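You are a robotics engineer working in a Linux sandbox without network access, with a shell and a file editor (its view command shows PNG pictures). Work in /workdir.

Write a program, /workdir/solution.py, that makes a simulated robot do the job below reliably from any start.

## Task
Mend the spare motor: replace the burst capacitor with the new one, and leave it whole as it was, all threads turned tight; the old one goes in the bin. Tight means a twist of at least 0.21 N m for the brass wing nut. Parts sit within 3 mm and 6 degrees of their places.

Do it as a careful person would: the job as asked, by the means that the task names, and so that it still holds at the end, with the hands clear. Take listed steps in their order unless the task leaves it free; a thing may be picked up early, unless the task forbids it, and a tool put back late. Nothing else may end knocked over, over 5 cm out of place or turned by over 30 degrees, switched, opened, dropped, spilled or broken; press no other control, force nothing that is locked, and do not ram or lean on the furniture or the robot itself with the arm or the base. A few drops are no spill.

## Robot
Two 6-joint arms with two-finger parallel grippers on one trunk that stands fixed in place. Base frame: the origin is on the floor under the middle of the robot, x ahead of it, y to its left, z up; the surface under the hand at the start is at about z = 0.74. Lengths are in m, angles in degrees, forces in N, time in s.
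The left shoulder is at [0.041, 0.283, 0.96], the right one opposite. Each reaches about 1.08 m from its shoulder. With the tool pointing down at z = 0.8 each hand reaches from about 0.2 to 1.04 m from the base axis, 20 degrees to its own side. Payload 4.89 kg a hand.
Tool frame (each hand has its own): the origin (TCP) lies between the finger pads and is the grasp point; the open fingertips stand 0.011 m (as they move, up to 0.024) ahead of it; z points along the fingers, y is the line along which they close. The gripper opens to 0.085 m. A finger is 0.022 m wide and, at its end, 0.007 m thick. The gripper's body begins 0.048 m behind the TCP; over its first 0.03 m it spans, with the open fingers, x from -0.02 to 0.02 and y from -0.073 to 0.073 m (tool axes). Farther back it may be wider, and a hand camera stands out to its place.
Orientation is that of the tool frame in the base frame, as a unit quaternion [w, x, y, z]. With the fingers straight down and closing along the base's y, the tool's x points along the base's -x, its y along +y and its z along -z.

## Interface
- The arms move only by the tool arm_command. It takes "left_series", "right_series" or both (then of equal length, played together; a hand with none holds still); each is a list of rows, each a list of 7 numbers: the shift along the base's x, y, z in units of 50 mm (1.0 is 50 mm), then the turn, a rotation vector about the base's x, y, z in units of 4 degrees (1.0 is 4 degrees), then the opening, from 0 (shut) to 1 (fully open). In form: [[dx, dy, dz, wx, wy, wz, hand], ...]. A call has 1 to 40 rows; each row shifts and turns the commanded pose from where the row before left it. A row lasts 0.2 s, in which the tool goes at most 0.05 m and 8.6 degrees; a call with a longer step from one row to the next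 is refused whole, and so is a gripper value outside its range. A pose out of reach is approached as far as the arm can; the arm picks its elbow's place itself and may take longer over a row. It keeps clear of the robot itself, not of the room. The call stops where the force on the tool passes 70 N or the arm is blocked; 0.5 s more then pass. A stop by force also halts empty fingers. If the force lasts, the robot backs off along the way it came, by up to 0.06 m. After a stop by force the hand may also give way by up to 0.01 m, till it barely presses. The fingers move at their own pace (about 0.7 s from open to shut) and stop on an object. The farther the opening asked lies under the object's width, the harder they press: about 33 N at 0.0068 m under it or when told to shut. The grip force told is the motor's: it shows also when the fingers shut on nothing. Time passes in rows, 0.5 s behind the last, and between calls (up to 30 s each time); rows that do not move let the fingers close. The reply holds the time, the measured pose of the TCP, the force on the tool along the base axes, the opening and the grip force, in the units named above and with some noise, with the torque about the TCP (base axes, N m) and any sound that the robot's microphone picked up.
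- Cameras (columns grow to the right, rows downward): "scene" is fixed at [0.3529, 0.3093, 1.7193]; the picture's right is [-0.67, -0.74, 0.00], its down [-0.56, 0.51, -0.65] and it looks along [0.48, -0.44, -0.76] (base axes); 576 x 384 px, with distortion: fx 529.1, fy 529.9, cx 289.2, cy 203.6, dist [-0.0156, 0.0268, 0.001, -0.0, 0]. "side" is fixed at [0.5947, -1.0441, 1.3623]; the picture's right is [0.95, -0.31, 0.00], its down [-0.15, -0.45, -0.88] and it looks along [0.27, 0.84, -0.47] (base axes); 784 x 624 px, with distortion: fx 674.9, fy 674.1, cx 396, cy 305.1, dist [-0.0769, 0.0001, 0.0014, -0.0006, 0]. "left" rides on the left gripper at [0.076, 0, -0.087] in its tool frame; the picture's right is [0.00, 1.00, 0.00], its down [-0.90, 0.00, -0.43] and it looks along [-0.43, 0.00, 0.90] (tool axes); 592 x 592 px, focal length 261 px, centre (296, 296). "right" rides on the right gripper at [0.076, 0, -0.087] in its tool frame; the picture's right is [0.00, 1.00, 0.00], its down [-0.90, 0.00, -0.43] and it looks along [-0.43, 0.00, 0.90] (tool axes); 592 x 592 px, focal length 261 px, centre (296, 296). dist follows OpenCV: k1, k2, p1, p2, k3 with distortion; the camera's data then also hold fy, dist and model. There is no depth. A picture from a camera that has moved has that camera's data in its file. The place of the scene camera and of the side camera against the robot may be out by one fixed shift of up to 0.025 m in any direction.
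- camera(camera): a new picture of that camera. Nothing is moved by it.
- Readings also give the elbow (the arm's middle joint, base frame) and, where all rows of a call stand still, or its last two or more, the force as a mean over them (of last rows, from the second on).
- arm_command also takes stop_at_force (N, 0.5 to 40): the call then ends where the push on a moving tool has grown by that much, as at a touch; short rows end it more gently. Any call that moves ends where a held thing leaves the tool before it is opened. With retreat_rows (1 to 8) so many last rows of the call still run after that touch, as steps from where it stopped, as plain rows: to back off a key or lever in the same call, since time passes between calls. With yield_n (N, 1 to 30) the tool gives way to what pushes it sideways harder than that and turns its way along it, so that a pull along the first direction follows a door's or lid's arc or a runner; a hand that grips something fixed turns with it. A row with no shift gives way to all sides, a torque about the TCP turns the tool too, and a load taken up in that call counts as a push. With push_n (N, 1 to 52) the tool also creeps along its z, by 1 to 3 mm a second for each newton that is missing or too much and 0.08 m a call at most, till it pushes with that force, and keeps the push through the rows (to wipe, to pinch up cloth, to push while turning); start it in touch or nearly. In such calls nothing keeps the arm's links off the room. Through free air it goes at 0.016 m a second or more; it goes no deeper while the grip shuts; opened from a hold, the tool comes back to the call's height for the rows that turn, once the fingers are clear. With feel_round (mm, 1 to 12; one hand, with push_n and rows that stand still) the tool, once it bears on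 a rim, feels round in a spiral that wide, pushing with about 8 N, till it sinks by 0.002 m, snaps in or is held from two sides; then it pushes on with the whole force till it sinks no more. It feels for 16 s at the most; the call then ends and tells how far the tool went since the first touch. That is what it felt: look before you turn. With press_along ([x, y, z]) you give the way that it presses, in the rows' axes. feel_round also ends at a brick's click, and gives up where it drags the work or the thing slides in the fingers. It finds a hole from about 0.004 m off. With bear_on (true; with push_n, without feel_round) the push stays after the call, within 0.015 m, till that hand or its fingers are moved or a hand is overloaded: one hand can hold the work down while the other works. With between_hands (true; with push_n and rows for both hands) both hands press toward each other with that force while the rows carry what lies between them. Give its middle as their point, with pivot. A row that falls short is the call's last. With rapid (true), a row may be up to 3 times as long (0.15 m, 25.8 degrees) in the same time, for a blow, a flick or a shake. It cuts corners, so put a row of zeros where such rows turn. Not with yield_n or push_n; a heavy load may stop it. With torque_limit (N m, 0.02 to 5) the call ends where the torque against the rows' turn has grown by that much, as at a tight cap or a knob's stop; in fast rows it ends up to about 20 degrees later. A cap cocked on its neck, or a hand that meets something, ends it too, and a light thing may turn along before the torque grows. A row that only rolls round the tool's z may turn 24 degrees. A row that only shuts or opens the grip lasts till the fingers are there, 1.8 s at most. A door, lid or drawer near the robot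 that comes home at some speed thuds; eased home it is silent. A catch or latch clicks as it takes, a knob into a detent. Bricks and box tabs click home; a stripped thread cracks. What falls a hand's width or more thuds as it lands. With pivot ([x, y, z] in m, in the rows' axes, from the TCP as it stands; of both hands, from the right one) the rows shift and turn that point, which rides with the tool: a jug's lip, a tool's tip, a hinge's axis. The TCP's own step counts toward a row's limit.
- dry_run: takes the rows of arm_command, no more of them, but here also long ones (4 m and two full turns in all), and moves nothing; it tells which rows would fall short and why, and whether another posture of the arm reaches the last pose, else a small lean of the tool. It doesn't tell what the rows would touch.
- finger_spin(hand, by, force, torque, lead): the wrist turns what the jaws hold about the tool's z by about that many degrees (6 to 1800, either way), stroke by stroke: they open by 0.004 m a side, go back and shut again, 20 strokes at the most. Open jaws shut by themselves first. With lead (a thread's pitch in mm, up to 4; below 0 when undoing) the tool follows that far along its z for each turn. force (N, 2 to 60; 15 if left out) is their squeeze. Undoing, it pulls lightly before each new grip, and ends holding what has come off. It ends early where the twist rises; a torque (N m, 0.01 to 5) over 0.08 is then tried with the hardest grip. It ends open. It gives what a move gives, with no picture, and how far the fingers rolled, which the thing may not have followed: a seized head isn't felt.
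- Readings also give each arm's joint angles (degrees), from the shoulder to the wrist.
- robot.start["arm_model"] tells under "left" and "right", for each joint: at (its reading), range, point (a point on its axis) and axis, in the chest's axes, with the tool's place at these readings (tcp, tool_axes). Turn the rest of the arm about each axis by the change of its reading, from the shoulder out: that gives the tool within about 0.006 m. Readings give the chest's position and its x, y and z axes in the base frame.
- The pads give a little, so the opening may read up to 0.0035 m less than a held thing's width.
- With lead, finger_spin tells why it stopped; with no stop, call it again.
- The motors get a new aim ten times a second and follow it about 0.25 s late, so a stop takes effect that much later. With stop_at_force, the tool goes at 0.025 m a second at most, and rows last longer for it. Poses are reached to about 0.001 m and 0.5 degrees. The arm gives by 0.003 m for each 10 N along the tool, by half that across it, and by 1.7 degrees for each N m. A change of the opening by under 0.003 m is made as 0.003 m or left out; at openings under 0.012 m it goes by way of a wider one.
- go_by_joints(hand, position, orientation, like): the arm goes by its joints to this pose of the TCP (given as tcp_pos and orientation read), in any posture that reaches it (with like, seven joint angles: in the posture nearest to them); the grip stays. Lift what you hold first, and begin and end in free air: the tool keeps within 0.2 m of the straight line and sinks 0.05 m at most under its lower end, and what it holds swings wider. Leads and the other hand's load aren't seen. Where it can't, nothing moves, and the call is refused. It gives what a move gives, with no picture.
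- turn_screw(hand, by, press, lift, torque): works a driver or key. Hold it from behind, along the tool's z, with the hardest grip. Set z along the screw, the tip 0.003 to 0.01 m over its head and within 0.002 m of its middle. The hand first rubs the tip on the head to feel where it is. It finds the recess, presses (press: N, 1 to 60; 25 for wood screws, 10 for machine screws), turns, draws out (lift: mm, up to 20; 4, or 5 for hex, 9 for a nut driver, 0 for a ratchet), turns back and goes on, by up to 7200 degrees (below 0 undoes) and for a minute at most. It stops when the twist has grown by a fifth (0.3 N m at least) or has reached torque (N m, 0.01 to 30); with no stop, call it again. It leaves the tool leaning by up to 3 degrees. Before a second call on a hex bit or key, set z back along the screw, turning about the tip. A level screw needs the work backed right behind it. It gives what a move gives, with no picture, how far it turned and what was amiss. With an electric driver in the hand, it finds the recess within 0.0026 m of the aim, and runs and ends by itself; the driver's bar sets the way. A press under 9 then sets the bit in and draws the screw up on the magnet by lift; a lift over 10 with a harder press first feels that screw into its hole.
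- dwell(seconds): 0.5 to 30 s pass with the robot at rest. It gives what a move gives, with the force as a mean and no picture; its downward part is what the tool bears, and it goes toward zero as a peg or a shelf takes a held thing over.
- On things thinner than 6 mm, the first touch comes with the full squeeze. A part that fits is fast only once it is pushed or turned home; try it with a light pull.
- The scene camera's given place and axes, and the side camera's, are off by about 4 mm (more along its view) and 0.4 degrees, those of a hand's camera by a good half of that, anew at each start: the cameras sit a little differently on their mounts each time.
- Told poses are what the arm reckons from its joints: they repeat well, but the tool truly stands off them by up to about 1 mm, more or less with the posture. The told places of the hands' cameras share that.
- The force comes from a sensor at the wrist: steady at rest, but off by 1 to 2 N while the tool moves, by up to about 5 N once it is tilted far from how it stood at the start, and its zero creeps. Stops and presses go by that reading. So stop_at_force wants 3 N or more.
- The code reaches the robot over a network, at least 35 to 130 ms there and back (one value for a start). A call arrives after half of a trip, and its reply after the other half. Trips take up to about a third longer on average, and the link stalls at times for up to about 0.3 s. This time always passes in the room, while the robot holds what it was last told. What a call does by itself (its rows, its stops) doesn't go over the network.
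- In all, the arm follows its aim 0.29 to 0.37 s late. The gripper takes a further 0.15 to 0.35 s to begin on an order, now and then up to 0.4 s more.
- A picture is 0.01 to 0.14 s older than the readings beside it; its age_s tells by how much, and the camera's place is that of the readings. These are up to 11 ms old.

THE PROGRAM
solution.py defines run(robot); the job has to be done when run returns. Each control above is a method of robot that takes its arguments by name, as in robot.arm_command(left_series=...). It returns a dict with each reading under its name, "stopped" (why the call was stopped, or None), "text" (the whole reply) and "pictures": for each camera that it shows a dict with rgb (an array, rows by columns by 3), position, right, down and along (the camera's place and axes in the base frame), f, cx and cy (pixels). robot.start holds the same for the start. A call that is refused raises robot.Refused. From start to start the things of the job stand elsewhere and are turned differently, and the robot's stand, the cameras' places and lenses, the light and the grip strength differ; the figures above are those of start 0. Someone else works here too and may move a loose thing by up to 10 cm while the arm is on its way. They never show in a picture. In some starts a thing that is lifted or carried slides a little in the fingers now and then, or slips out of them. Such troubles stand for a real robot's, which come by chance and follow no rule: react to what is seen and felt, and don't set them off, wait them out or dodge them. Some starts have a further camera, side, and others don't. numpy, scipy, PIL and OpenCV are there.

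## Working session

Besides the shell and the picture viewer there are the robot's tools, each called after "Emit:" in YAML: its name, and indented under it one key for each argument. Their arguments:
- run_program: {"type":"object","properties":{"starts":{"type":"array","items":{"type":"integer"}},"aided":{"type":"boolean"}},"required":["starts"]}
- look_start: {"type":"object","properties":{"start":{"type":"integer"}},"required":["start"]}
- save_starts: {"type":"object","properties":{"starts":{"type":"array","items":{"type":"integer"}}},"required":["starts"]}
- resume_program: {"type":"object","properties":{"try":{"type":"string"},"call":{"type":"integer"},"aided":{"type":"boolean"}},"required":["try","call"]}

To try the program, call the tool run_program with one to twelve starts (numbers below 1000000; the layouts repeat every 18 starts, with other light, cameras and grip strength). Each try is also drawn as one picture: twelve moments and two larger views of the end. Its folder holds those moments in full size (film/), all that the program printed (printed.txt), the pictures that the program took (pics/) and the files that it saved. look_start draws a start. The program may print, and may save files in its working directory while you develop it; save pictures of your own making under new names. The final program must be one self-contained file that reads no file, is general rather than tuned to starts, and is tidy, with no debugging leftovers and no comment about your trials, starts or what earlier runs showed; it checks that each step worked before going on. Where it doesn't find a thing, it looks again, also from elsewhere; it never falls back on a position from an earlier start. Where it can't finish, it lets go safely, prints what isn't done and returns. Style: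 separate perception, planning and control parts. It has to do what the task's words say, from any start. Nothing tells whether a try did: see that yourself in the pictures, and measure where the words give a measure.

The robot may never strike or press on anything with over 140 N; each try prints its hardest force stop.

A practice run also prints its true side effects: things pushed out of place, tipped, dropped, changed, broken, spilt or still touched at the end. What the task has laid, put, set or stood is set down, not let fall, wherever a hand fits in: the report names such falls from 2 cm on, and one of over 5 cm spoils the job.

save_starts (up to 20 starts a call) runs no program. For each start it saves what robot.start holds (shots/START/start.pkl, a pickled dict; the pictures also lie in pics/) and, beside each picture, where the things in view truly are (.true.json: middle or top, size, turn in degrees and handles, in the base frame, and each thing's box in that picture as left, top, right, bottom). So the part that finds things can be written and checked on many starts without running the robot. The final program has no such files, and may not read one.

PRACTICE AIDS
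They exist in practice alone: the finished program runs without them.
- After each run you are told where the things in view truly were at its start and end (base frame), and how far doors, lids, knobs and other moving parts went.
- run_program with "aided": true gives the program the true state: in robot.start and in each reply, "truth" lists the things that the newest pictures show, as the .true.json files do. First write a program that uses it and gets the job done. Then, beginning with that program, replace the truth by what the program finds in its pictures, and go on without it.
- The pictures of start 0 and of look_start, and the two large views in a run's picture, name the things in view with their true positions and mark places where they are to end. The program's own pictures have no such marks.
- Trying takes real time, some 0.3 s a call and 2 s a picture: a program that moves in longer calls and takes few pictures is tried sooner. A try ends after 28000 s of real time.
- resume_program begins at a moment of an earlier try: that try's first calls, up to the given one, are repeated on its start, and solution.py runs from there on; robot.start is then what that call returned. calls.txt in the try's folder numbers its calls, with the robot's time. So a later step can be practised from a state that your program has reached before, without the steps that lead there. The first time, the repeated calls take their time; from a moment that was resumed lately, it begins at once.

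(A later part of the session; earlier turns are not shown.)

View /workdir/v/a.png

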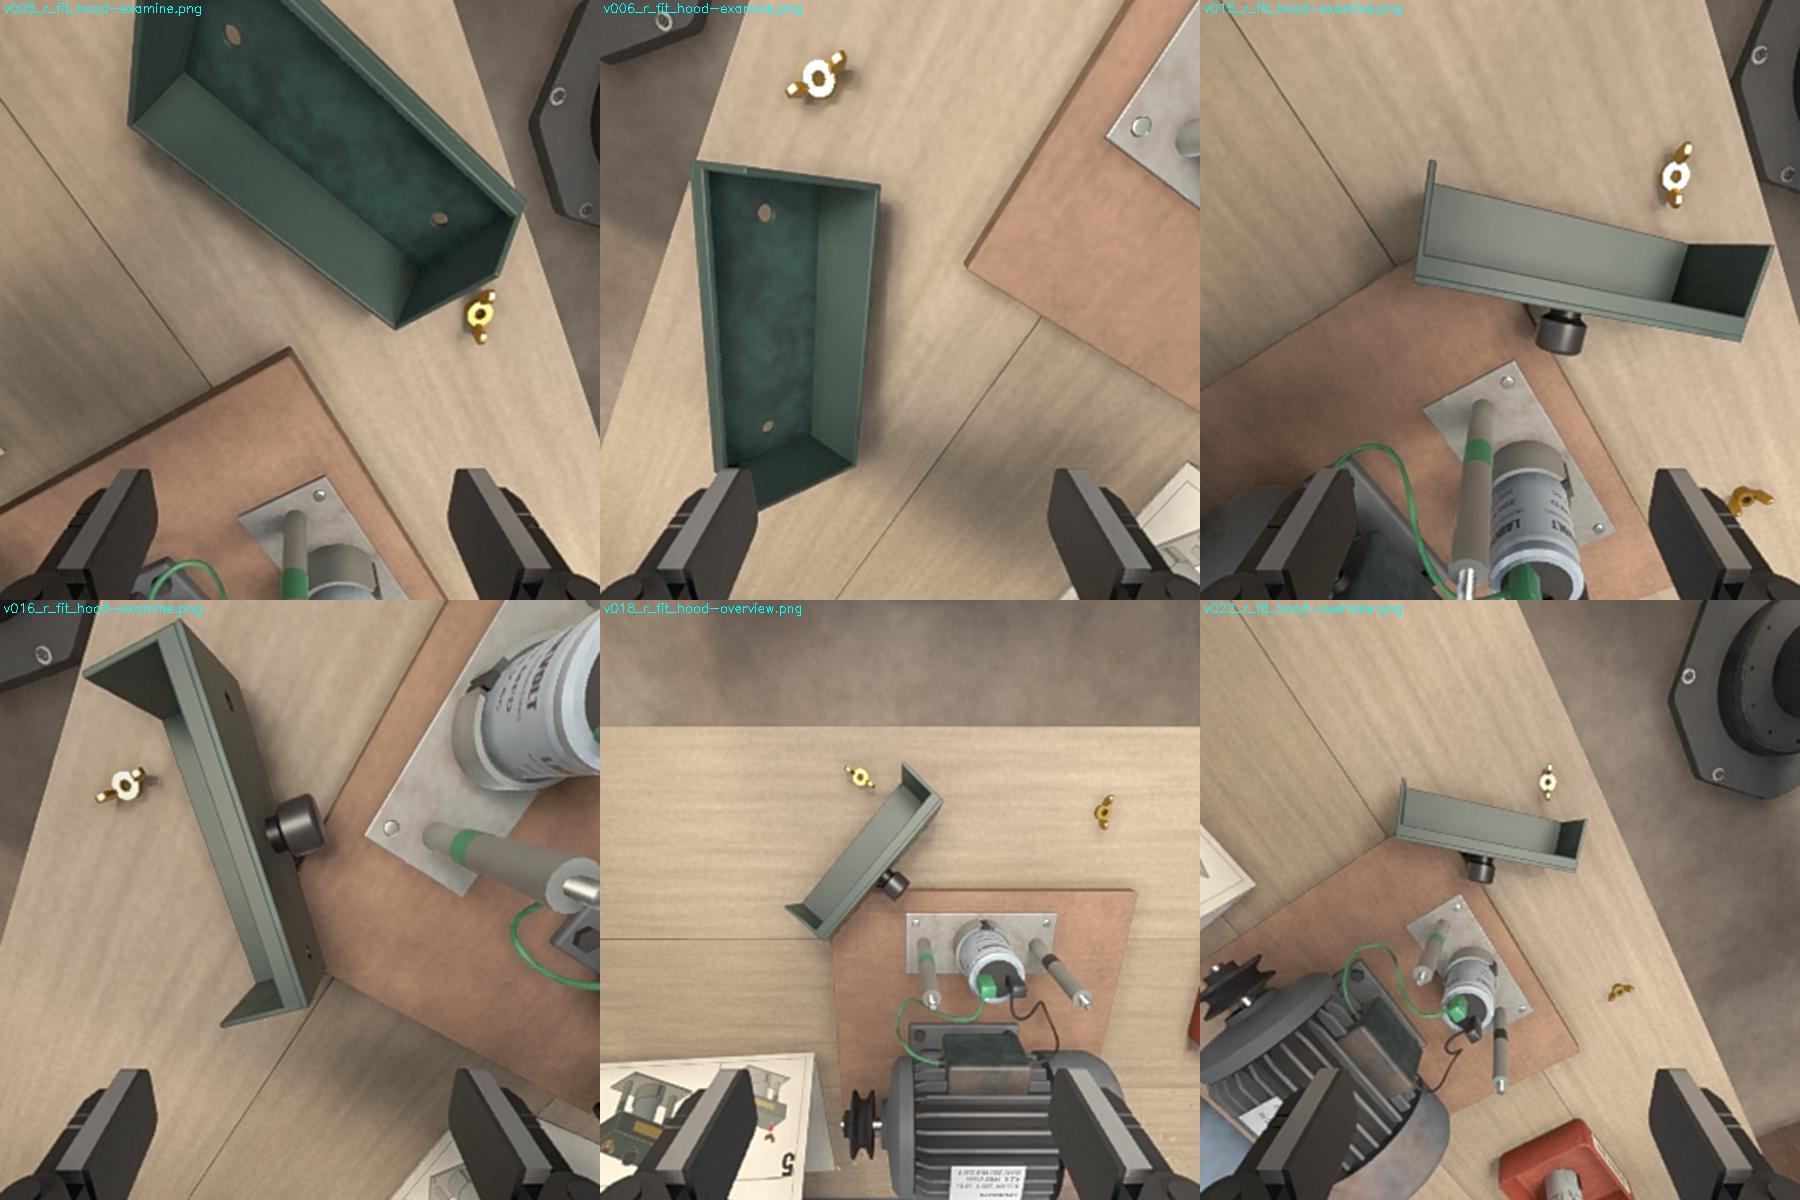

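```bash
cd /workdir && ls && wc -l src/* dev/*.py && cat build.sh && cat src/a_base.py src/b_fit.py
```

```text
__pycache__
build.sh
dev
e1.py
e10.py
e11.py
e12.py
e2.py
e3.py
e4.py
e5.py
e6.py
e7.py
e8.py
e9.py
geo.py
lib.py
mont.py
pics
runs
shots
show.py
solution.py
src
src_old1
src_old2
start0
v
   228 src/a_base.py
   255 src/b_fit.py
    92 src/c_models.py
   223 src/d_find.py
   437 src/e_plan.py
   144 src/f_hand.py
   250 src/g_work.py
   298 src/h_job.py
    26 dev/common.py
    37 dev/data.py
     8 dev/ed.py
     2 dev/extra.py
    19 dev/fit0.py
    34 dev/fit1.py
   117 dev/hooks.py
     7 dev/mk.py
    40 dev/plan_test.py
     7 dev/show.py
    21 dev/stub.py
    24 dev/stub2.py
     9 dev/t1.py
    14 dev/t10.py
    29 dev/t11.py
     6 dev/t12.py
    18 dev/t13.py
    14 dev/t14.py
     6 dev/t15.py
    16 dev/t16.py
    12 dev/t17.py
     9 dev/t18.py
    13 dev/t19.py
    10 dev/t2.py
    15 dev/t20.py
    14 dev/t21.py
    13 dev/t22.py
    29 dev/t23.py
     5 dev/t24.py
    11 dev/t25.py
    12 dev/t26.py
    29 dev/t3.py
    34 dev/t4.py
     8 dev/t5.py
    47 dev/t6.py
    17 dev/t7.py
    26 dev/t8.py
     6 dev/t9.py
  2691 total
#!/bin/bash
# build.sh [stub|dev|final]
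cd /workdir
case $1 in

dev) cat src/[a-y]_*.py dev/stub.py dev/hooks.py $2 > solution.py;;
*) cat src/[a-y]_*.py > solution.py;;
esac
python -m py_compile solution.py && wc -l solution.py
"""Replace the motor's start capacitor.

The job: take off two wing nuts, the hood and two push-on terminals, stand the burst
capacitor in the bin, seat the new one, and put everything back in reverse order.

Perception fits edge models of the parts to the hand cameras' pictures, planning picks
hands, grasps and free places, and control makes the guarded moves.
Lengths are in metres, angles in degrees; a pose is a 4 x 4 matrix in the base frame.
"""
import functools
import itertools
from collections import namedtuple

import cv2
import numpy as np
from scipy.spatial import ConvexHull
from scipy.spatial.transform import Rotation

MM = 0.001


class Trouble(Exception):
    """A step did not work out."""


# ======================================================================================
# Poses
# ======================================================================================

def pose(xyz=(0, 0, 0), rot=None):
    result = np.eye(4)
    result[:3, 3] = xyz
    if rot is not None:
        result[:3, :3] = rot
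    return result


def shift(x=0.0, y=0.0, z=0.0):
    return pose((x, y, z))


def spin(x=0.0, y=0.0, z=0.0):
    """The turn by this rotation vector."""
    return pose(rot=Rotation.from_rotvec([x, y, z], degrees=True).as_matrix())


def inverse(p):
    return pose(-p[:3, :3].T @ p[:3, 3], p[:3, :3].T)


def apply(p, points):
    return np.asarray(points, float) @ p[:3, :3].T + p[:3, 3]


def place(p):
    return p[:3, 3].copy()


def heading(p):
    """Where the pose's x axis points, seen from above."""
    return np.degrees(np.arctan2(p[1, 0] - p[0, 1], p[0, 0] + p[1, 1]))


def tilt(p):
    return np.degrees(np.arccos(np.clip(p[2, 2], -1, 1)))


def tipping_axis(p):
    """The axis, in a pose's own frame, about which it is tipped from upright."""
    axis = np.cross(p[2, :3], (0, 0, 1))
    return axis / (np.linalg.norm(axis) + 1e-12)


def upright(xyz, yaw=0.0):
    return pose(xyz) @ spin(z=yaw)


def raised(p, height):
    return shift(z=height) @ p


def wrap(angle, period=360.0):
    return (angle + period / 2) % period - period / 2


def gap(a, b):
    """Distance and angle between two poses."""
    turn = Rotation.from_matrix(a[:3, :3].T @ b[:3, :3]).magnitude()
    return np.linalg.norm(a[:3, 3] - b[:3, 3]), np.degrees(turn)


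FINGERS_DOWN = spin(y=180)


# ======================================================================================
# The parts
# ======================================================================================
# Each part's frame lies in the middle of its foot. The unit's frame lies on the table
# under the capacitor, with x toward the motor; a fitted part's x points the same way.

TABLE_HEIGHT = 0.74     # roughly; the true height is measured
BOARD_TOP, PLATE_TOP, CAPACITOR_SEAT, CUP_RIM = 0.020, 0.023, 0.024, 0.049
TERMINAL_SEAT, TAB_TOP, TAB_Y = 0.1122, 0.122, 0.012
HOOD_SEAT, NUT_SEAT, STUD_TOP, STUD_Y = 0.108, 0.151, 0.163, 0.056
BIN_FLOOR, BIN_HEIGHT = 0.004, 0.05
THREAD_PITCH = 1 * MM


class Block:
    """A box, or the upright cylinder inside it."""

    def __init__(self, low, high, is_round=False):
        self.low, self.high, self.is_round = np.minimum(low, high), np.maximum(low, high), is_round

    @classmethod
    def column(cls, radius, bottom, top, y=0.0):
        return cls((-radius, y - radius, bottom), (radius, y + radius, top), True)

    def distance(self, points):
        off, half = points - (self.low + self.high) / 2, (self.high - self.low) / 2
        out = np.abs(off) - half
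        if self.is_round:
            out = np.c_[np.hypot(off[:, 0], off[:, 1]) - half[0], out[:, 2]]
        return np.linalg.norm(np.maximum(out, 0), axis=1) + np.minimum(out.max(1), 0)


class Part:
    """A kind of part: its shape, and how the jaws take it.

    depth is how far it has to rise to come free of its seat; up to the height sunk it has found
    its way in. The point at grip_height on its axis comes grip_depth ahead of the TCP, and the
    open fingers pass over it from hover higher up. yaws and leans map the possible turns of the
    hand to how unwelcome they are. However it lies, it can be pinched at the points in pinches,
    best by that much of the pads (bite), and it settles upright from a tilt of up to steady.
    """

    def __init__(self, blocks, depth=0.0, sunk=0.0, width=0.0, opening=0.0, grip_height=0.0, grip_depth=0.0,
                 hover=0.03, yaws=None, leans=None, least_room=3 * MM, pinches=(), bite=0.0, steady=0):
        self.blocks, self.depth, self.sunk, self.width, self.opening = blocks, depth, sunk, width, opening
        self.grip_height, self.grip_depth, self.hover = grip_height, grip_depth, hover
        self.yaws, self.leans, self.least_room = yaws, leans, least_room
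        self.pinches, self.bite, self.steady = pinches, bite, steady

    def grasps(self):
        """(cost, pose of the tool in the part's frame), the plainest first."""
        options = sorted((a + b, yaw, lean) for yaw, a in self.yaws.items() for lean, b in self.leans.items())
        for cost, yaw, lean in options:
            yield cost, upright((0, 0, self.grip_height), yaw) @ spin(y=-lean) @ FINGERS_DOWN @ shift(z=-self.grip_depth)


NUT = Part([Block.column(0.0065, 0, 0.008), Block((-0.015, -0.0015, 0.003), (0.015, 0.0015, 0.018))],
           depth=STUD_TOP - NUT_SEAT, sunk=0.009, width=0.0125, opening=0.04, grip_height=0.006, grip_depth=0.020,
           yaws={0: 0, 180: 0}, leans={0: 0}, least_room=0.5 * MM,
           pinches=[(0, 0, 0.0145)], bite=0.004, steady=30)
HOOD = Part([Block((-0.032, -0.074, 0.034), (0.032, 0.074, 0.043)), Block.column(0.012, 0.043, 0.066),
             *(Block((side * 0.027, -0.074, 0), (side * 0.032, 0.074, 0.043)) for side in (-1, 1)),
             *(Block((-0.032, side * 0.069, 0), (0.032, side * 0.074, 0.043)) for side in (-1, 1))],
            depth=STUD_TOP - HOOD_SEAT, sunk=0.006, width=0.024, opening=0.05, grip_height=0.058, grip_depth=0.014,
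            yaws={0: 0, 20: 3, -20: 3, 45: 8, -45: 8, 90: 20, -90: 20, 180: 30}, leans={0: 0, 8: 4, 16: 10},
            pinches=[(0, 0, 0.059), (0, -0.0725, 0.01), (0, 0.0725, 0.01)], bite=0.008, steady=20)
TERMINAL = Part([Block((-0.005, -0.006, 0), (0.005, 0.006, 0.026))],
                depth=TAB_TOP - TERMINAL_SEAT, sunk=0.006, width=0.010, opening=0.03, grip_height=0.019, grip_depth=0.017,
                yaws={90: 0, -90: 0}, leans={0: 0, 6: 4, -6: 4, 12: 10, -12: 10, 18: 20, -18: 20},
                pinches=[(0, 0, 0.018), (0, 0, 0.023)], bite=0.004, steady=10)
CAPACITOR = Part([Block.column(0.0225, 0, 0.089), Block((-0.001, -0.015, 0.089), (0.001, 0.015, 0.098))],
                 depth=CUP_RIM - CAPACITOR_SEAT, sunk=0.007, width=0.045, opening=0.062, grip_height=0.076, grip_depth=0.008,
                 hover=0.045, yaws={yaw: abs(abs(yaw) - 90) / 10 for yaw in range(-180, 180, 15)},
                 leans={lean: abs(lean) / 2 for lean in range(-24, 25, 8)}, pinches=[(0, 0, 0.065)], bite=0.011, steady=10)
BIN = Part([Block((-0.075, side * 0.061, 0), (0.075, side * 0.065, BIN_HEIGHT)) for side in (-1, 1)]
           + [Block((side * 0.071, -0.065, 0), (side * 0.075, 0.065, BIN_HEIGHT)) for side in (-1, 1)])

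TABLE = Block((-1, -1, -0.05), (1, 1, 0))
BOARD = Block((-0.05, -0.148, 0), (0.27, 0.148, BOARD_TOP))
PLATE = Block((-0.032, -0.074, 0), (0.032, 0.074, PLATE_TOP))
GROUND = [TABLE, BOARD, PLATE]
MOTOR_BLOCKS = [
    Block((0.07, -0.045, 0), (0.11, 0.045, 0.135)),             # terminal box
    Block((0.105, -0.17, 0), (0.29, 0.14, 0.19)),               # motor
    Block.column(0.027, 0, CUP_RIM),
    *(Block.column(0.008, 0, NUT_SEAT - 0.003, y) for y in (-STUD_Y, STUD_Y)),
    *(Block.column(0.003, 0, STUD_TOP, y) for y in (-STUD_Y, STUD_Y)),
]
TERMINAL_ROOM = Block((-0.04, -0.165, 0.06), (0.07, 0.165, 0.1))     # where the hand parks the terminals


def lead_block(side):
    """The room that a loose terminal's lead takes up."""
    return Block((0.045, side * 0.04, 0), (0.1, side * 0.13, 0.11))


class Thing:
    """One part on the bench. home is its seat on the unit; side is -1 on the right and 1 on the left.

    It is astray from when it has slipped or been missed until it is gripped again.
    """

    def __init__(self, name, part, look, home=None, side=0):
        self.name, self.part, self.look, self.side = name, part, look, side
        self.home = self.pose = home
        self.astray = False

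    @property
    def height(self):
        """How far it is above its seat."""
        return self.pose[2, 3] - self.home[2, 3]

    @property
    def at_home(self):
        """Whether it is on its seat, all the way down or not."""
        if self.home is None or self.pose is None or self.has_fallen:
            return False
        return np.hypot(*(self.pose - self.home)[:2, 3]) < 5 * MM and -0.02 < self.height < self.part.depth

    @property
    def has_fallen(self):
        return tilt(self.pose) > 65

    @property
    def has_entered(self):
        return self.at_home and self.height <= self.part.sunk

    @property
    def is_seated(self):
        return self.at_home and self.height <= 2.5 * MM


Load = namedtuple("Load", "thing grip")    # grip: the thing's pose in the tool's frame


# ======================================================================================
# Perception: pictures, shapes, and fitting the one to the other
# ======================================================================================

CAMERA_MOUNT = pose((0.0756, 0, -0.087)) @ spin(y=-25.5) @ spin(z=90)


def finger_tip(opening):
    """How far the fingertips stand ahead of the TCP; they draw back as the jaws open."""
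    return np.interp(opening, [0, 0.02, 0.04, 0.06, 0.085], [0.024, 0.0237, 0.022, 0.0185, 0.011])


def corners(low, high):
    return np.array(list(itertools.product(*zip(low, high))), float)


def sample(image, pixels):
    """The image's values at an array of pixel positions."""
    flat = np.clip(pixels, -9, 9999).astype(np.float32).reshape(-1, 2)
    width = int(np.sqrt(len(flat))) + 1
    rows = np.zeros((width * width, 2), np.float32)
    rows[:len(flat)] = flat
    values = cv2.remap(image, rows.reshape(width, width, 2), None, cv2.INTER_LINEAR, borderMode=cv2.BORDER_REPLICATE)
    return values.reshape((-1,) + image.shape[2:])[:len(flat)].reshape(pixels.shape[:-1] + image.shape[2:])


class View:
    """A hand camera's picture, with the poses that the hand and the camera had."""

    def __init__(self, picture, tool, mount, opening):
        self.rgb = np.ascontiguousarray(np.asarray(picture["rgb"])[:, :, :3])
        self.focal = picture["f"]
        self.centre = np.array([picture["cx"], picture["cy"]]) - 0.5
        self.size = np.array(self.rgb.shape[1::-1])
        self.tool, self.camera, self.opening = tool, tool @ mount, opening
        self.eye = place(self.camera)
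        self.clear = self._clear_of_gripper()
        red, self.level, blue = cv2.split(np.log(cv2.GaussianBlur(self.rgb.astype(np.float32), (0, 0), 0.6) + 8))
        self.red, self.blue = red - self.level, blue - self.level
        self._maps = {}

    def project(self, points):
        local = (np.asarray(points) - self.eye) @ self.camera[:3, :3]
        return local[..., :2] / np.maximum(local[..., 2:], 0.005) * self.focal + self.centre

    def shows(self, pixels):
        """1 where a pixel lies in the picture and is not covered by the gripper, else 0."""
        return sample(self.clear, pixels)

    def likeness(self, pixels, colour):
        """From 0 to 1, how well the picture has that colour there."""
        if colour not in self._maps:
            self._maps[colour] = np.clip(0.5 + colour(self.red, self.blue, self.level) / 0.12, 0, 1)
        return sample(self._maps[colour], pixels)

    def contrast(self, pixels, normals, blur):
        """The squared colour gradient across the given direction, less that along it."""
        if blur not in self._maps:
            smooth = cv2.GaussianBlur(np.log(self.rgb.astype(np.float32) + 25), (0, 0), blur)
            du, dv = (cv2.Scharr(smooth, cv2.CV_32F, *d) / 32 for d in ((1, 0), (0, 1)))
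            self._maps[blur] = np.dstack([(du * du - dv * dv).mean(2), 2 * (du * dv).mean(2)])
        tensor = sample(self._maps[blur], pixels)
        nu, nv = normals[..., 0], normals[..., 1]
        return np.maximum(tensor[..., 0] * (nu * nu - nv * nv) + tensor[..., 1] * 2 * nu * nv, 0)

    def _clear_of_gripper(self):
        half, tip = self.opening / 2, finger_tip(self.opening)
        blocks = [corners((-0.02, -0.038, -0.085), (0.036, 0.038, -0.058))]
        for side in (-1, 1):
            pad = corners((-0.0115, side * (half - 0.0003), tip - 0.038), (0.0115, side * (half + 0.008), tip))
            back = corners((-0.008, side * (half + 0.007), tip - 0.038), (0.008, side * (half + 0.015), tip - 0.004))
            joint = corners((-0.006, side * half, tip - 0.05), (0.02, side * (half + 0.03), tip - 0.036))
            root = corners((-0.006, side * 0.02, -0.085), (0.02, side * 0.075, -0.062))
            blocks += [pad, back, np.vstack([joint, root])]
        mask = np.zeros(self.size[::-1], np.uint8)
        mask[2:-2, 2:-2] = 1
        for block in blocks:
            pixels = np.clip(self.project(apply(self.tool, block)), -2000, 2000)
            cv2.fillConvexPoly(mask, cv2.convexHull(np.rint(pixels).astype(np.int32)), 0)
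        return mask.astype(np.float32)


def line(a, b, step):
    """Edge points between two ends: rows of a point and a direction."""
    a, b = np.array(a, float), np.array(b, float)
    length = np.linalg.norm(b - a)
    count = max(round(length / step), 1)
    along = (np.arange(count)[:, None] + 0.5) / count
    return np.hstack([a + along * (b - a), np.tile((b - a) / length, (count, 1))])


def circle(radius, z, x=0.0, y=0.0, sides=32):
    angle = np.linspace(0, 2 * np.pi, sides, endpoint=False)
    return np.c_[x + radius * np.cos(angle), y + radius * np.sin(angle), np.full(sides, z)]


def lathe(*profile, **options):
    """The corners of a round body, from (radius, height) pairs."""
    return np.vstack([circle(radius, z, **options) for radius, z in profile])


def bevelled(low, high, bevel):
    """The corners of a box whose edges are cut off."""
    return np.vstack([corners(low + inset, high - inset) for inset in bevel * (1 - np.eye(3))])


def loop(points):
    return list(zip(points, np.roll(points, -1, 0)))


class Solid:
    """A convex body, given by its corners."""

    def __init__(self, points, step):
        hull = ConvexHull(points)
        self.planes = np.unique(hull.equations.round(7), axis=0)
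        rows = []
        for face, neighbours in enumerate(hull.neighbors):
            for k, other in enumerate(neighbours):
                normals = hull.equations[[face, other], :3]
                if face < other and normals[0] @ normals[1] < 0.9999:
                    edge = line(*hull.points[np.delete(hull.simplices[face], k)], step)
                    rows.append(np.hstack([edge, np.tile(normals.ravel(), (len(edge), 1))]))
        self.edges, self.first, self.second = np.split(np.vstack(rows), [6, 9], axis=1)
        self.sharp = (self.first * self.second).sum(1) < 0.5

    def edges_from(self, eye):
        """Its outline and the sharp edges that face the eye."""
        first, second = (((eye - self.edges[:, :3]) * normal).sum(1) > 0 for normal in (self.first, self.second))
        return self.edges[(first != second) | (first & self.sharp)]

    def hides(self, points, eye):
        outside = points @ self.planes[:, :3].T + self.planes[:, 3] + 0.1 * MM
        nearing = -(eye - points) @ self.planes[:, :3].T
        cuts = outside / np.where(np.abs(nearing) < 1e-12, 1e-12, nearing)
        return np.where(nearing >= 0, cuts, 0).max(1).clip(0) < np.where(nearing < 0, cuts, 1).min(1)


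class Shape:
    """How a part looks: convex solids, lines drawn on them, and points that show its colour.

    All sizes are given in mm; step is the spacing of the points along the edges.
    """

    def __init__(self, solids, marks=(), core=(), step=1.5):
        self.solids = [Solid(np.array(points) * MM, step * MM) for points in solids]
        self.corners = np.vstack([np.zeros((0, 3)), *solids]) * MM
        self.marks = np.vstack([np.zeros((0, 6))] + [line(*np.array(ends) * MM, step * MM) for ends in marks])
        self.core = np.array(core, float).reshape(-1, 3) * MM

    def edges_from(self, eye):
        edges = np.vstack([self.marks] + [solid.edges_from(eye) for solid in self.solids])
        for solid in self.solids:
            edges = edges[~solid.hides(edges[:, :3], eye)]
        return edges


def edge_pixels(view, edges, where):
    """Pixels and unit normals of edge points, for one pose or a stack of poses."""
    turned = np.swapaxes(where[..., :3, :3], -1, -2)
    points = edges[:, :3] @ turned + where[..., None, :3, 3]
    pixels = view.project(points)
    along = view.project(points + 0.1 * MM * edges[:, 3:] @ turned) - pixels
    along /= np.linalg.norm(along, axis=-1, keepdims=True) + 1e-9
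    return pixels, np.stack([-along[..., 1], along[..., 0]], -1)


def edge_strength(contrast, blur):
    """From 0 on a plain surface to 1 on a clear edge."""
    return contrast / (contrast + (0.045 / (blur + 0.4)) ** 2)


def nearest_edges(view, pixels, normals, spread, blur=0.7):
    """For each of a shape's edge points: how far across it the picture's edge lies, and how surely."""
    offsets = np.arange(-np.ceil(2 * spread) - 1, np.ceil(2 * spread) + 1.1, 0.5)
    contrast = view.contrast(pixels[:, None] + offsets[:, None] * normals[:, None], normals[:, None], blur)
    before, here, after = np.sqrt(contrast[:, :-2]), np.sqrt(contrast[:, 1:-1]), np.sqrt(contrast[:, 2:])
    peak = (here >= before) & (here > after)
    across = offsets[1:-1] + peak * 0.25 * (after - before) / np.maximum(2 * here - before - after, 1e-9)
    weight = peak * edge_strength(contrast[:, 1:-1], blur) * np.exp(-0.5 * (across / spread) ** 2)
    total = weight.sum(1)
    return (weight * across).sum(1) / (total + 1e-9), np.minimum(total, 1)


def fit_edges(shape, views, guess, slack, frame=None, reach=2.0, masked=True):
    """Pull a pose onto the pictures' edges. Returns it, and the share of the edges that were found.

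    slack is how far it is expected to be off along and about the axes of the frame (its own, if
    none is given), and reach how many pixels that makes.
    """
    frame = guess if frame is None else frame
    slack = np.array(slack, float)
    free = np.flatnonzero(slack)

    def moved(change):
        return frame @ shift(*change[:3]) @ spin(*change[3:]) @ inverse(frame) @ guess

    change, found = np.zeros(6), 0.0
    for spread in [*np.geomspace(reach, 0.8, 7), 0.8, 0.8]:
        where = moved(change)
        probes = np.array([moved(change + 0.01 * slack * (np.arange(6) == k)) for k in free])
        normal, right = np.eye(len(free)), -change[free] / slack[free]
        hits = []
        for view in views:
            edges = shape.edges_from(apply(inverse(where), view.eye))
            if masked:
                edges = edges[view.shows(edge_pixels(view, edges, where)[0]) > 0.9]
            if len(edges) < 5:
                continue
            pixels, normals = edge_pixels(view, edges, where)
            miss, trust = nearest_edges(view, pixels, normals, spread)
            slopes = 100 * ((edge_pixels(view, edges, probes)[0] - pixels) * normals).sum(-1)
            normal += (slopes * trust) @ slopes.T
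            right += (slopes * trust) @ miss
            hits.append(trust)
        if not hits:
            return guess, 0.0
        change[free] += np.linalg.solve(normal, right) * slack[free]
        found = float(np.concatenate(hits).mean())
    return moved(change), found


def grid(spans, step):
    """Offsets in three directions, up to these spans."""
    axes = [np.arange(-round(span / step), round(span / step) + 1) * step for span in spans]
    return np.stack(np.meshgrid(*axes, indexing="ij"), -1).reshape(-1, 3)


def edge_match(shape, views, where, offsets, blur, masked=True):
    """How well the shape lies on the pictures' edges, shifted by each of the offsets."""
    middle = shift(*offsets.mean(0)) @ where
    total, count, whole = np.zeros(len(offsets)), np.zeros(len(offsets)), 0
    for view in views:
        edges = shape.edges_from(apply(inverse(middle), view.eye))
        edges = edges[::len(edges) // 120 + 1]
        normals = edge_pixels(view, edges, middle)[1]
        pixels = view.project(apply(where, edges[:, :3]) + offsets[:, None])
        shown = view.shows(pixels) if masked else np.ones(pixels.shape[:2])
        total += (edge_strength(view.contrast(pixels, normals, blur), blur / 3) * shown).sum(1)
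        count += shown.sum(1)
        whole = max(whole, len(edges))
    return total / (count + 0.1 * whole + 1)


def colour_match(shape, colour, views, where, offsets):
    """How much of the shape has the colour in the pictures, shifted by each of the offsets."""
    points = apply(where, shape.core) + offsets[:, None]
    total, count = np.zeros(len(offsets)), np.zeros(len(offsets))
    for view in views:
        pixels = view.project(points)
        shown = view.shows(pixels)
        total += (view.likeness(pixels, colour) * shown).sum(1)
        count += shown.sum(1)
    return total / np.maximum(count, 0.4 * len(shape.core))
```

```bash
cd /workdir && cat src/c_models.py src/d_find.py
```

```text
# ======================================================================================
# Perception: what the parts look like
# ======================================================================================

PAD_LINES = [((-10.7, 42.6, -20), (-10.7, 42.6, 7)), ((-7, 42.6, 10.7), (7, 42.6, 10.7)),
             ((10.7, 44.2, -25), (10.7, 44.2, 7)), ((10.7, 49.6, -25), (10.7, 49.6, 7)),
             ((10.7, 44, 8), (10.7, 49, 8)), ((10.7, 45, -26.25), (10.7, 49.5, -26.25))]
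OPEN_PADS = Shape([], [np.array(ends) * (1, side, 1) for ends in PAD_LINES for side in (-1, 1)], step=0.8)

WING = [(4, 2), (11, 4.4), (14.5, 14.8), (12.8, 17.4), (11.5, 17.6), (8.5, 16.5), (4.7, 7)]
NUT_SHAPE = Shape(
    solids=[lathe((6.5, 0), (6.5, 7.7), sides=24)]
    + [[(side * x, y, z) for x, z in WING for y in (-1.5, 1.5)] for side in (-1, 1)],
    marks=loop(circle(3.2, 7.7, sides=16)),
    core=[*circle(4.8, 6, sides=8), *((side * x, 0, z) for side in (-1, 1) for x, z in ((8, 6), (10, 10), (12, 14)))],
    step=1)
HOOD_SHAPE = Shape(
    solids=[corners((-31.8, -73.8, 34), (32, 73.8, 42)), corners((-32, -73.8, 0), (-29, 73.8, 41.8)),
            *(corners((-31.8, side * 71, 0), (31.8, side * 74, 41.8)) for side in (-1, 1)),
            lathe((8.4, 42), (8.4, 50)), lathe((11.8, 50), (11.8, 63.5), (9, 66.3))],
    marks=loop(circle(3.6, 42, y=-56, sides=12)) + loop(circle(3.6, 42, y=56, sides=12))
    + loop([(-32, -35.6, 7.7), (-32, 35.6, 7.7), (-32, 35.6, 28.8), (-32, -35.6, 28.8)]),
    core=list(itertools.product((-26, 26), (-68, -42, 42, 68), (8, 39))), step=2)
TERMINAL_SHAPE = Shape(
    solids=[bevelled((-5.2, -6, 0), (5.2, 6, 26), 1.3), lathe((2.6, 5), (2.6, 10), x=6, sides=12)[:, ::-1]],
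    core=[*itertools.product((-3.3, 3.3), (-4, 4), (2.5, 9, 16, 23)), (8, 0, 6), (12, 0, 6)], step=1)
CAPACITOR_SHAPE = Shape(
    solids=[lathe((21, 0), (22.5, 2), (22.5, 86), (19.6, 88)), corners((-26.1, -2.8, 3.3), (-22, 2.8, 26.6)),
            corners((-0.4, 9, 88), (0.4, 15, 96.5)), corners((-0.4, -15, 88), (0.4, -9, 96.5))],
    marks=loop(circle(17.2, 88, sides=64)), core=lathe((17, 8), (17, 45), (17, 84), sides=6))
BIN_SHAPE = Shape(
    solids=[[(a * (x + dx), b * (y + dy), z) for x, y, z in ((71, 61, 0), (75, 65, 50))
             for dx, dy in ((0, -9), (-2.6, -2.6), (-9, 0)) for a in (-1, 1) for b in (-1, 1)]],
    core=list(itertools.product((-64, -30, 30, 64), (-54, 0, 54), (10, 46))), step=4)


# Colours are functions of log(red / green), log(blue / green) and log(green), positive where they apply.

def brass(red, blue, level):
    glare = level + blue - 5.42
    return np.maximum(np.minimum(-blue - 0.33, 0.55 - red), glare)


def green(red, blue, level):
    return -red - 0.12


def black(red, blue, level):
    return np.maximum(0.24 - (red - blue), (4.0 - level) / 4)


def dark(red, blue, level):
    return (4.5 - level) / 4


def grey(red, blue, level):
    return 0.17 - (red - blue)


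def grey_or_rust(red, blue, level):
    return np.maximum(black(red, blue, level), -blue - 0.25)


def yellow(red, blue, level):
    return -blue - 0.55


def hood_paint(red, blue, level):
    return np.maximum(np.minimum(0.05 - red, -0.03 - red - blue), yellow(red, blue, level))


def bin_paint(red, blue, level):
    return red - 0.47


# A mark is a coloured patch that tells one side of a part from the opposite one.
Mark = namedtuple("Mark", "points normal colour")
HOOD_LABEL = Mark(grid((0, 0.03, 0.006), 0.006) + (-0.032, 0, 0.018), (-1, 0, 0), yellow)
CAPACITOR_LID = Mark(grid((0.01, 0.01, 0), 0.005) + (0, 0, 0.088), (0, 0, 1), dark)

# period is the turn after which a part looks the same, and turn and step tell how finely to search
# for it. falls are the ways in which it can lie when it has fallen over, give or take sway.
Look = namedtuple("Look", "shape colour period turn step falls sway mark", defaults=[(), 0, None])
NUT_LOOK = Look(NUT_SHAPE, brass, 180, 6, MM, [spin(x=90) @ spin(z=roll) for roll in range(-20, 21, 10)] + [spin(x=116)])
HOOD_LOOK = Look(HOOD_SHAPE, hood_paint, 360, 4, 2.5 * MM,
                 [spin(y=angle) for angle in (-133, -90, 90, 133)] + [spin(x=-90), spin(x=90)], 10, HOOD_LABEL)
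GREEN_TERMINAL_LOOK = Look(TERMINAL_SHAPE, green, 360, 20, 1.2 * MM, sway=10)
BLACK_TERMINAL_LOOK = GREEN_TERMINAL_LOOK._replace(colour=black)
NEW_CAPACITOR_LOOK = Look(CAPACITOR_SHAPE, grey, 360, 360, 1.5 * MM, [spin(y=90)], 10, CAPACITOR_LID)
OLD_CAPACITOR_LOOK = NEW_CAPACITOR_LOOK._replace(colour=grey_or_rust)
BIN_LOOK = Look(BIN_SHAPE, bin_paint, 180, 5, 3 * MM)

# ======================================================================================
# Perception: finding things
# ======================================================================================

def find_mount(view):
    """How the camera really sits on the hand, from where the open fingers show; None if unclear."""
    offsets = grid((6 * MM, 6 * MM, 8 * MM), 0.8 * MM) @ view.tool[:3, :3].T
    scores = edge_match(OPEN_PADS, [view], view.tool, offsets, 1.2, masked=False)
    guess = shift(*offsets[np.argmax(scores)]) @ view.tool
    found, share = fit_edges(OPEN_PADS, [view], guess, (2 * MM,) * 3 + (0.25,) * 3, view.camera, masked=False)
    return inverse(found) @ view.camera if share > 0.55 else None


def middle_of(look):
    return (look.shape.corners.min(0) + look.shape.corners.max(0)) / 2 * (0, 0, 1)


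def resting(look, turn, point):
    """The pose of a part that is turned so and rests with its middle over this point."""
    over = apply(turn, middle_of(look))
    return shift(point[0] - over[0], point[1] - over[1], point[2] - apply(turn, look.shape.corners)[:, 2].min()) @ turn


def turned_about(look, where, span):
    """Poses turned about the vertical, by up to span either way."""
    span = min(span, look.period / 2 - 1e-6)
    count = int(span / look.turn)
    pivot = shift(*apply(where, middle_of(look)))
    return [pivot @ spin(z=k * look.turn) @ inverse(pivot) @ where for k in range(-count, count + 1)]


def likely_places(look, views, guesses, spans, count):
    """The shifts, within these spans, that take the guesses to patches of the part's colour."""
    step = 2 * look.step
    offsets = grid((*spans, 0), step)
    match = np.max([colour_match(look.shape, look.colour, views, where, offsets)
                    for where in guesses[::len(guesses) // 6 + 1]], 0).reshape(2 * round(spans[0] / step) + 1, -1)
    size = np.ptp(look.shape.corners[:, :2], axis=0).mean()
    peaks = (cv2.GaussianBlur(match, (0, 0), 0.08 * size / step) - cv2.GaussianBlur(match, (0, 0), 0.6 * size / step)).ravel()
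    places = []
    while len(places) < count and peaks.max() > 0.08:
        places.append(offsets[np.argmax(peaks)])
        peaks[np.linalg.norm(offsets - places[-1], axis=1) < 0.6 * size] = 0
    return places


def search(look, views, guesses, offsets, slack, axes=None):
    """The pose that suits the pictures best, from among the guesses and these shifts of them, and its score.

    slack is for fit_edges, about the part's middle and in the base axes, or else in those given.
    """
    shape, core = look.shape, apply(guesses[0], look.shape.core) + offsets.mean(0)
    views = [view for view in views if view.shows(view.project(core)).mean() > 0.3]
    if not views:
        return None, 0.0
    pixels_per_step = max(look.step * view.focal / np.linalg.norm(view.eye - core.mean(0)) for view in views)
    blur = 1.2 if pixels_per_step < 2.4 else 2.0
    colours = np.array([colour_match(shape, look.colour, views, where, offsets) for where in guesses])
    ranked = []
    for k in np.argsort(-colours.max(1))[:120]:
        likely = colours[k] >= 0.7 * colours.max()
        if likely.any():
            scores = edge_match(shape, views, guesses[k], offsets[likely], blur) * colours[k][likely]
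            ranked.append((scores.max(), k, shift(*offsets[likely][np.argmax(scores)]) @ guesses[k]))
    results = []
    for _, _, start in sorted(ranked, reverse=True)[:5]:
        where, share = fit_edges(shape, views, start, slack, pose(apply(start, middle_of(look)), axes), 1.5 * blur)
        results.append((where, share * colour_match(shape, look.colour, views, where, np.zeros((1, 3)))[0]))
    return max(results, key=lambda result: result[1])


def search_level(look, views, guesses, spans, slack, wanted=lambda where: True):
    """As search, for guesses that may be shifted sideways within these spans; wanted may rule out poses."""
    near = 8 * look.step
    places = likely_places(look, views, guesses, spans, 6) if max(spans) > near else []
    around = grid((*np.minimum(spans, near), 0), look.step)
    results = [search(look, views, guesses, around + offset, slack) for offset in places or [np.zeros(3)]]
    return max([(None, 0.0)] + [result for result in results if result[1] and wanted(result[0])], key=lambda result: result[1])


def turned_to_key(views, capacitor):
    """The capacitor's pose, turned about its axis to where its dark key rib and its tabs show.

    Also tells by how much that is likelier than the opposite way round.
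    """
    tabs = CAPACITOR_SHAPE.solids[2:]
    rib = np.array([(-0.0248, 0, z) for z in np.linspace(0.007, 0.023, 5)])
    options = np.array([capacitor @ spin(z=yaw) for yaw in np.arange(0, 360, 2.0)])
    votes = np.zeros(len(options))
    for view in views:
        eyes = [apply(inverse(where), view.eye) for where in options]
        pixels = view.project(np.array([apply(where, rib) for where in options]))
        facing = np.array([-(eye[0] + 0.0225) / np.hypot(eye[0] + 0.0225, eye[1]) for eye in eyes])
        level = sample(view.level, pixels)
        darker = np.minimum(np.roll(level, 9, 0), np.roll(level, -9, 0)) - level
        votes += np.clip(2 * facing, 0, 1) * (np.clip(darker / 0.25 - 0.7, -0.7, 2) * view.shows(pixels)).mean(1)
        for k, (where, eye) in enumerate(zip(options, eyes)):
            pixels, normals = edge_pixels(view, np.vstack([tab.edges_from(eye) for tab in tabs]), where)
            votes[k] += 2 * (edge_strength(view.contrast(pixels, normals, 0.7), 0.7) * view.shows(pixels)).mean()
    best = np.argmax(votes)
    return options[best], votes[best] - np.roll(votes, len(votes) // 2 - best + 2)[:5].max()


def turned_to_mark(look, view, where):
    """A part's pose, turned about to where its mark shows, from a picture of that side or the opposite one."""
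    pivot = shift(*apply(where, middle_of(look)))
    near, far = sorted((where, pivot @ spin(z=180) @ inverse(pivot) @ where),
                       key=lambda option: -apply(inverse(option), view.eye) @ look.mark.normal)
    return near if view.likeness(view.project(apply(near, look.mark.points)), look.mark.colour).mean() > 0.5 else far


def find_unit(views):
    """The unit's pose, from its hood, anywhere in front of the robot; None if it does not show."""
    guesses = turned_about(HOOD_LOOK, shift(0.75, 0, TABLE_HEIGHT + HOOD_SEAT), 60)
    hood, score = search_level(HOOD_LOOK, views, guesses, (0.3, 0.6), (5 * MM, 5 * MM, 5 * MM, 0, 0, 3))
    return raised(hood, -HOOD_SEAT) if score > 0.37 else None


def adjusted(thing, views, span, turn, rise=0.0):
    """A thing's pose, if it is still within a small span, turn and rise of where it was; else None."""
    look = thing.look
    offsets = grid((span, span, rise), look.step)
    slack = (2 * MM, 2 * MM, rise / 2, 0, 0, min(turn / 2, 4))
    where, score = search(look, views, turned_about(look, thing.pose, turn), offsets, slack)
    return where if score > 0.27 else None


def on_its_seat(thing, views):
    """The pose and score of a thing that sits on its seat, all the way down or not."""
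    look, depth = thing.look, thing.part.depth
    offsets = grid((look.step, look.step, depth / 2), look.step) + (0, 0, depth / 2)
    guesses = turned_about(look, thing.home, 180 if thing.part is NUT else 0)
    return search(look, views, guesses, offsets, (MM, MM, 2 * MM, 0, 0, 4 if thing.part is NUT else 1))


def attitudes(thing, fallen):
    """The ways in which a loose thing may be turned: as it is set down, or after a fall."""
    look = thing.look
    if thing.part is TERMINAL:
        yaws, rolls, pitches = ((range(-60, 61, 20), range(-90, 91, 18), range(-90, 91, 18)) if fallen
                                else ((0, -20, 20), (0, -15, 15), range(-60, 31, 15)))
        return [spin(z=heading(thing.home) + yaw - 15 * thing.side) @ spin(roll, pitch)
                for yaw in yaws for roll in rolls for pitch in pitches if np.hypot(roll, pitch) <= 100]
    if not fallen:
        return turned_about(look, np.eye(4), 180)
    return [spin(z=yaw) @ turn for turn in look.falls for yaw in np.arange(0, 360, min(1.5 * look.turn, 8))]


def find_loose(thing, views, bench, centre, spans, fallen=False):
    """The pose and score of a thing that rests on the table or another level surface, about that centre."""
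    look = thing.look
    sway = look.sway if fallen or thing.astray or thing.part is TERMINAL else 0
    slack = (3 * MM, 3 * MM, 0.7 * MM if sway else 0.3 * MM, sway, sway, 5)
    turns = attitudes(thing, fallen)
    results = [(None, 0.0)]
    for level in bench.levels(thing, centre, spans) if turns else ():
        guesses = [resting(look, turn, (*centre[:2], level)) for turn in turns]
        results.append(search_level(look, views, guesses, spans, slack, lambda where: bench.can_rest(thing, where, level)))
    return max(results, key=lambda result: result[1])


def find(thing, views, bench, centre, spans):
    """Where a thing is, within these spans of the centre; None if it does not show there."""
    results = [find_loose(thing, views, bench, centre, spans)]
    if bench.seat_is_open(thing) and (np.abs(place(thing.home) - centre)[:2] < np.add(spans, 0.02)).all():
        results.append(on_its_seat(thing, views))
    if thing.astray or max(score for _, score in results) < 0.35:
        where, score = find_loose(thing, views, bench, centre, spans, fallen=True)
        results.append((where, score - 0.03))
    where, score = max(results, key=lambda result: result[1])
    return where if score > 0.3 else None


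def held(load, view):
    """How a load lies in the fingers now. It can sink between the pads, and a tall one shows a swing."""
    look, part, axes = load.thing.look, load.thing.part, view.tool[:3, :3]
    guesses = turned_about(look, view.tool @ load.grip, 24 if part is NUT else 0)
    swing, roll = 12 if part in (HOOD, CAPACITOR) else 0, 0 if part is TERMINAL else 3
    where, score = search(look, [view], guesses, np.zeros((1, 3)), (0.15 * MM, 0.1 * MM, 0.3 * MM, 0, 0, roll), axes)
    pads = view.tool @ shift(z=part.grip_depth)
    swings = [pads @ spin(y=angle) @ inverse(pads) @ guess for angle in range(-swing, swing + 1, 2) for guess in guesses]
    sinks = np.outer(np.arange(-2, 15) * MM, axes @ (-axes[2] * (1, 0, 1)))
    slid, slid_score = search(look, [view], swings, sinks, (0.15 * MM, 0.1 * MM, MM, 0, swing / 12, roll), axes)
    if slid_score > 1.15 * score + 0.03:
        where, score = slid, slid_score
    return inverse(view.tool) @ where if score > 0.22 else load.grip


class FreeTable:
    """A map of the bare table top around the unit, up to the table's front edge.

    back is the foot of whatever stands behind it on the right.
    """

    CELL = 5 * MM

    def __init__(self, views, unit):
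        self.corner = unit @ shift(-0.35, -0.6)
        rows, columns = np.mgrid[:100, :240]
        points = apply(self.corner, np.dstack([rows, columns, 0 * rows]) * self.CELL)
        before_board = (rows >= 44) & (rows < 58) & (np.abs(columns - 120) < 80)
        wood, steps, seen = (np.zeros(rows.shape) for _ in range(3))
        for view in views:
            pixels = view.project(points)
            shown = view.shows(pixels) > 0.9
            if shown[before_board].mean() > 0.2:
                tone = np.dstack([cv2.medianBlur(sample(image, pixels), 3) for image in (view.red, view.blue, view.level)])
                wood += shown & (np.abs(tone - np.median(tone[before_board & shown], axis=0)) < (0.06, 0.07, 0.7)).all(-1)
                both = shown & np.roll(shown, 2, 0)
                steps += both * (np.abs(tone - np.roll(tone, 2, 0)).clip(0, (0.03, 0.03, 0.2)) @ (2, 2, 1))
                seen += both
        steps /= np.maximum(seen, 1)
        lines = [row + slope * (columns[0] - 120) for row in range(3, 52) for slope in np.arange(-0.6, 0.6, 0.005)]
        front = max(lines, key=lambda line: steps[np.rint(line).clip(0, 99).astype(int), columns[0]].mean())
        bare = np.pad((wood > 0) & (rows > front - 1), 1)
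        self.distance = cv2.distanceTransform(bare.astype(np.uint8), cv2.DIST_L2, 5)[1:-1, 1:-1] * self.CELL
        self.back = self.corner @ shift(x=np.median((rows * (self.distance > 0))[:, 20:76].max(0)) * self.CELL, y=0.1)

    def room(self, points):
        """How far the points keep from the border of the bare table, at the least."""
        cells = apply(inverse(self.corner), points)[:, 1::-1] / self.CELL
        return float(sample(self.distance, cells).min()) - self.CELL
```

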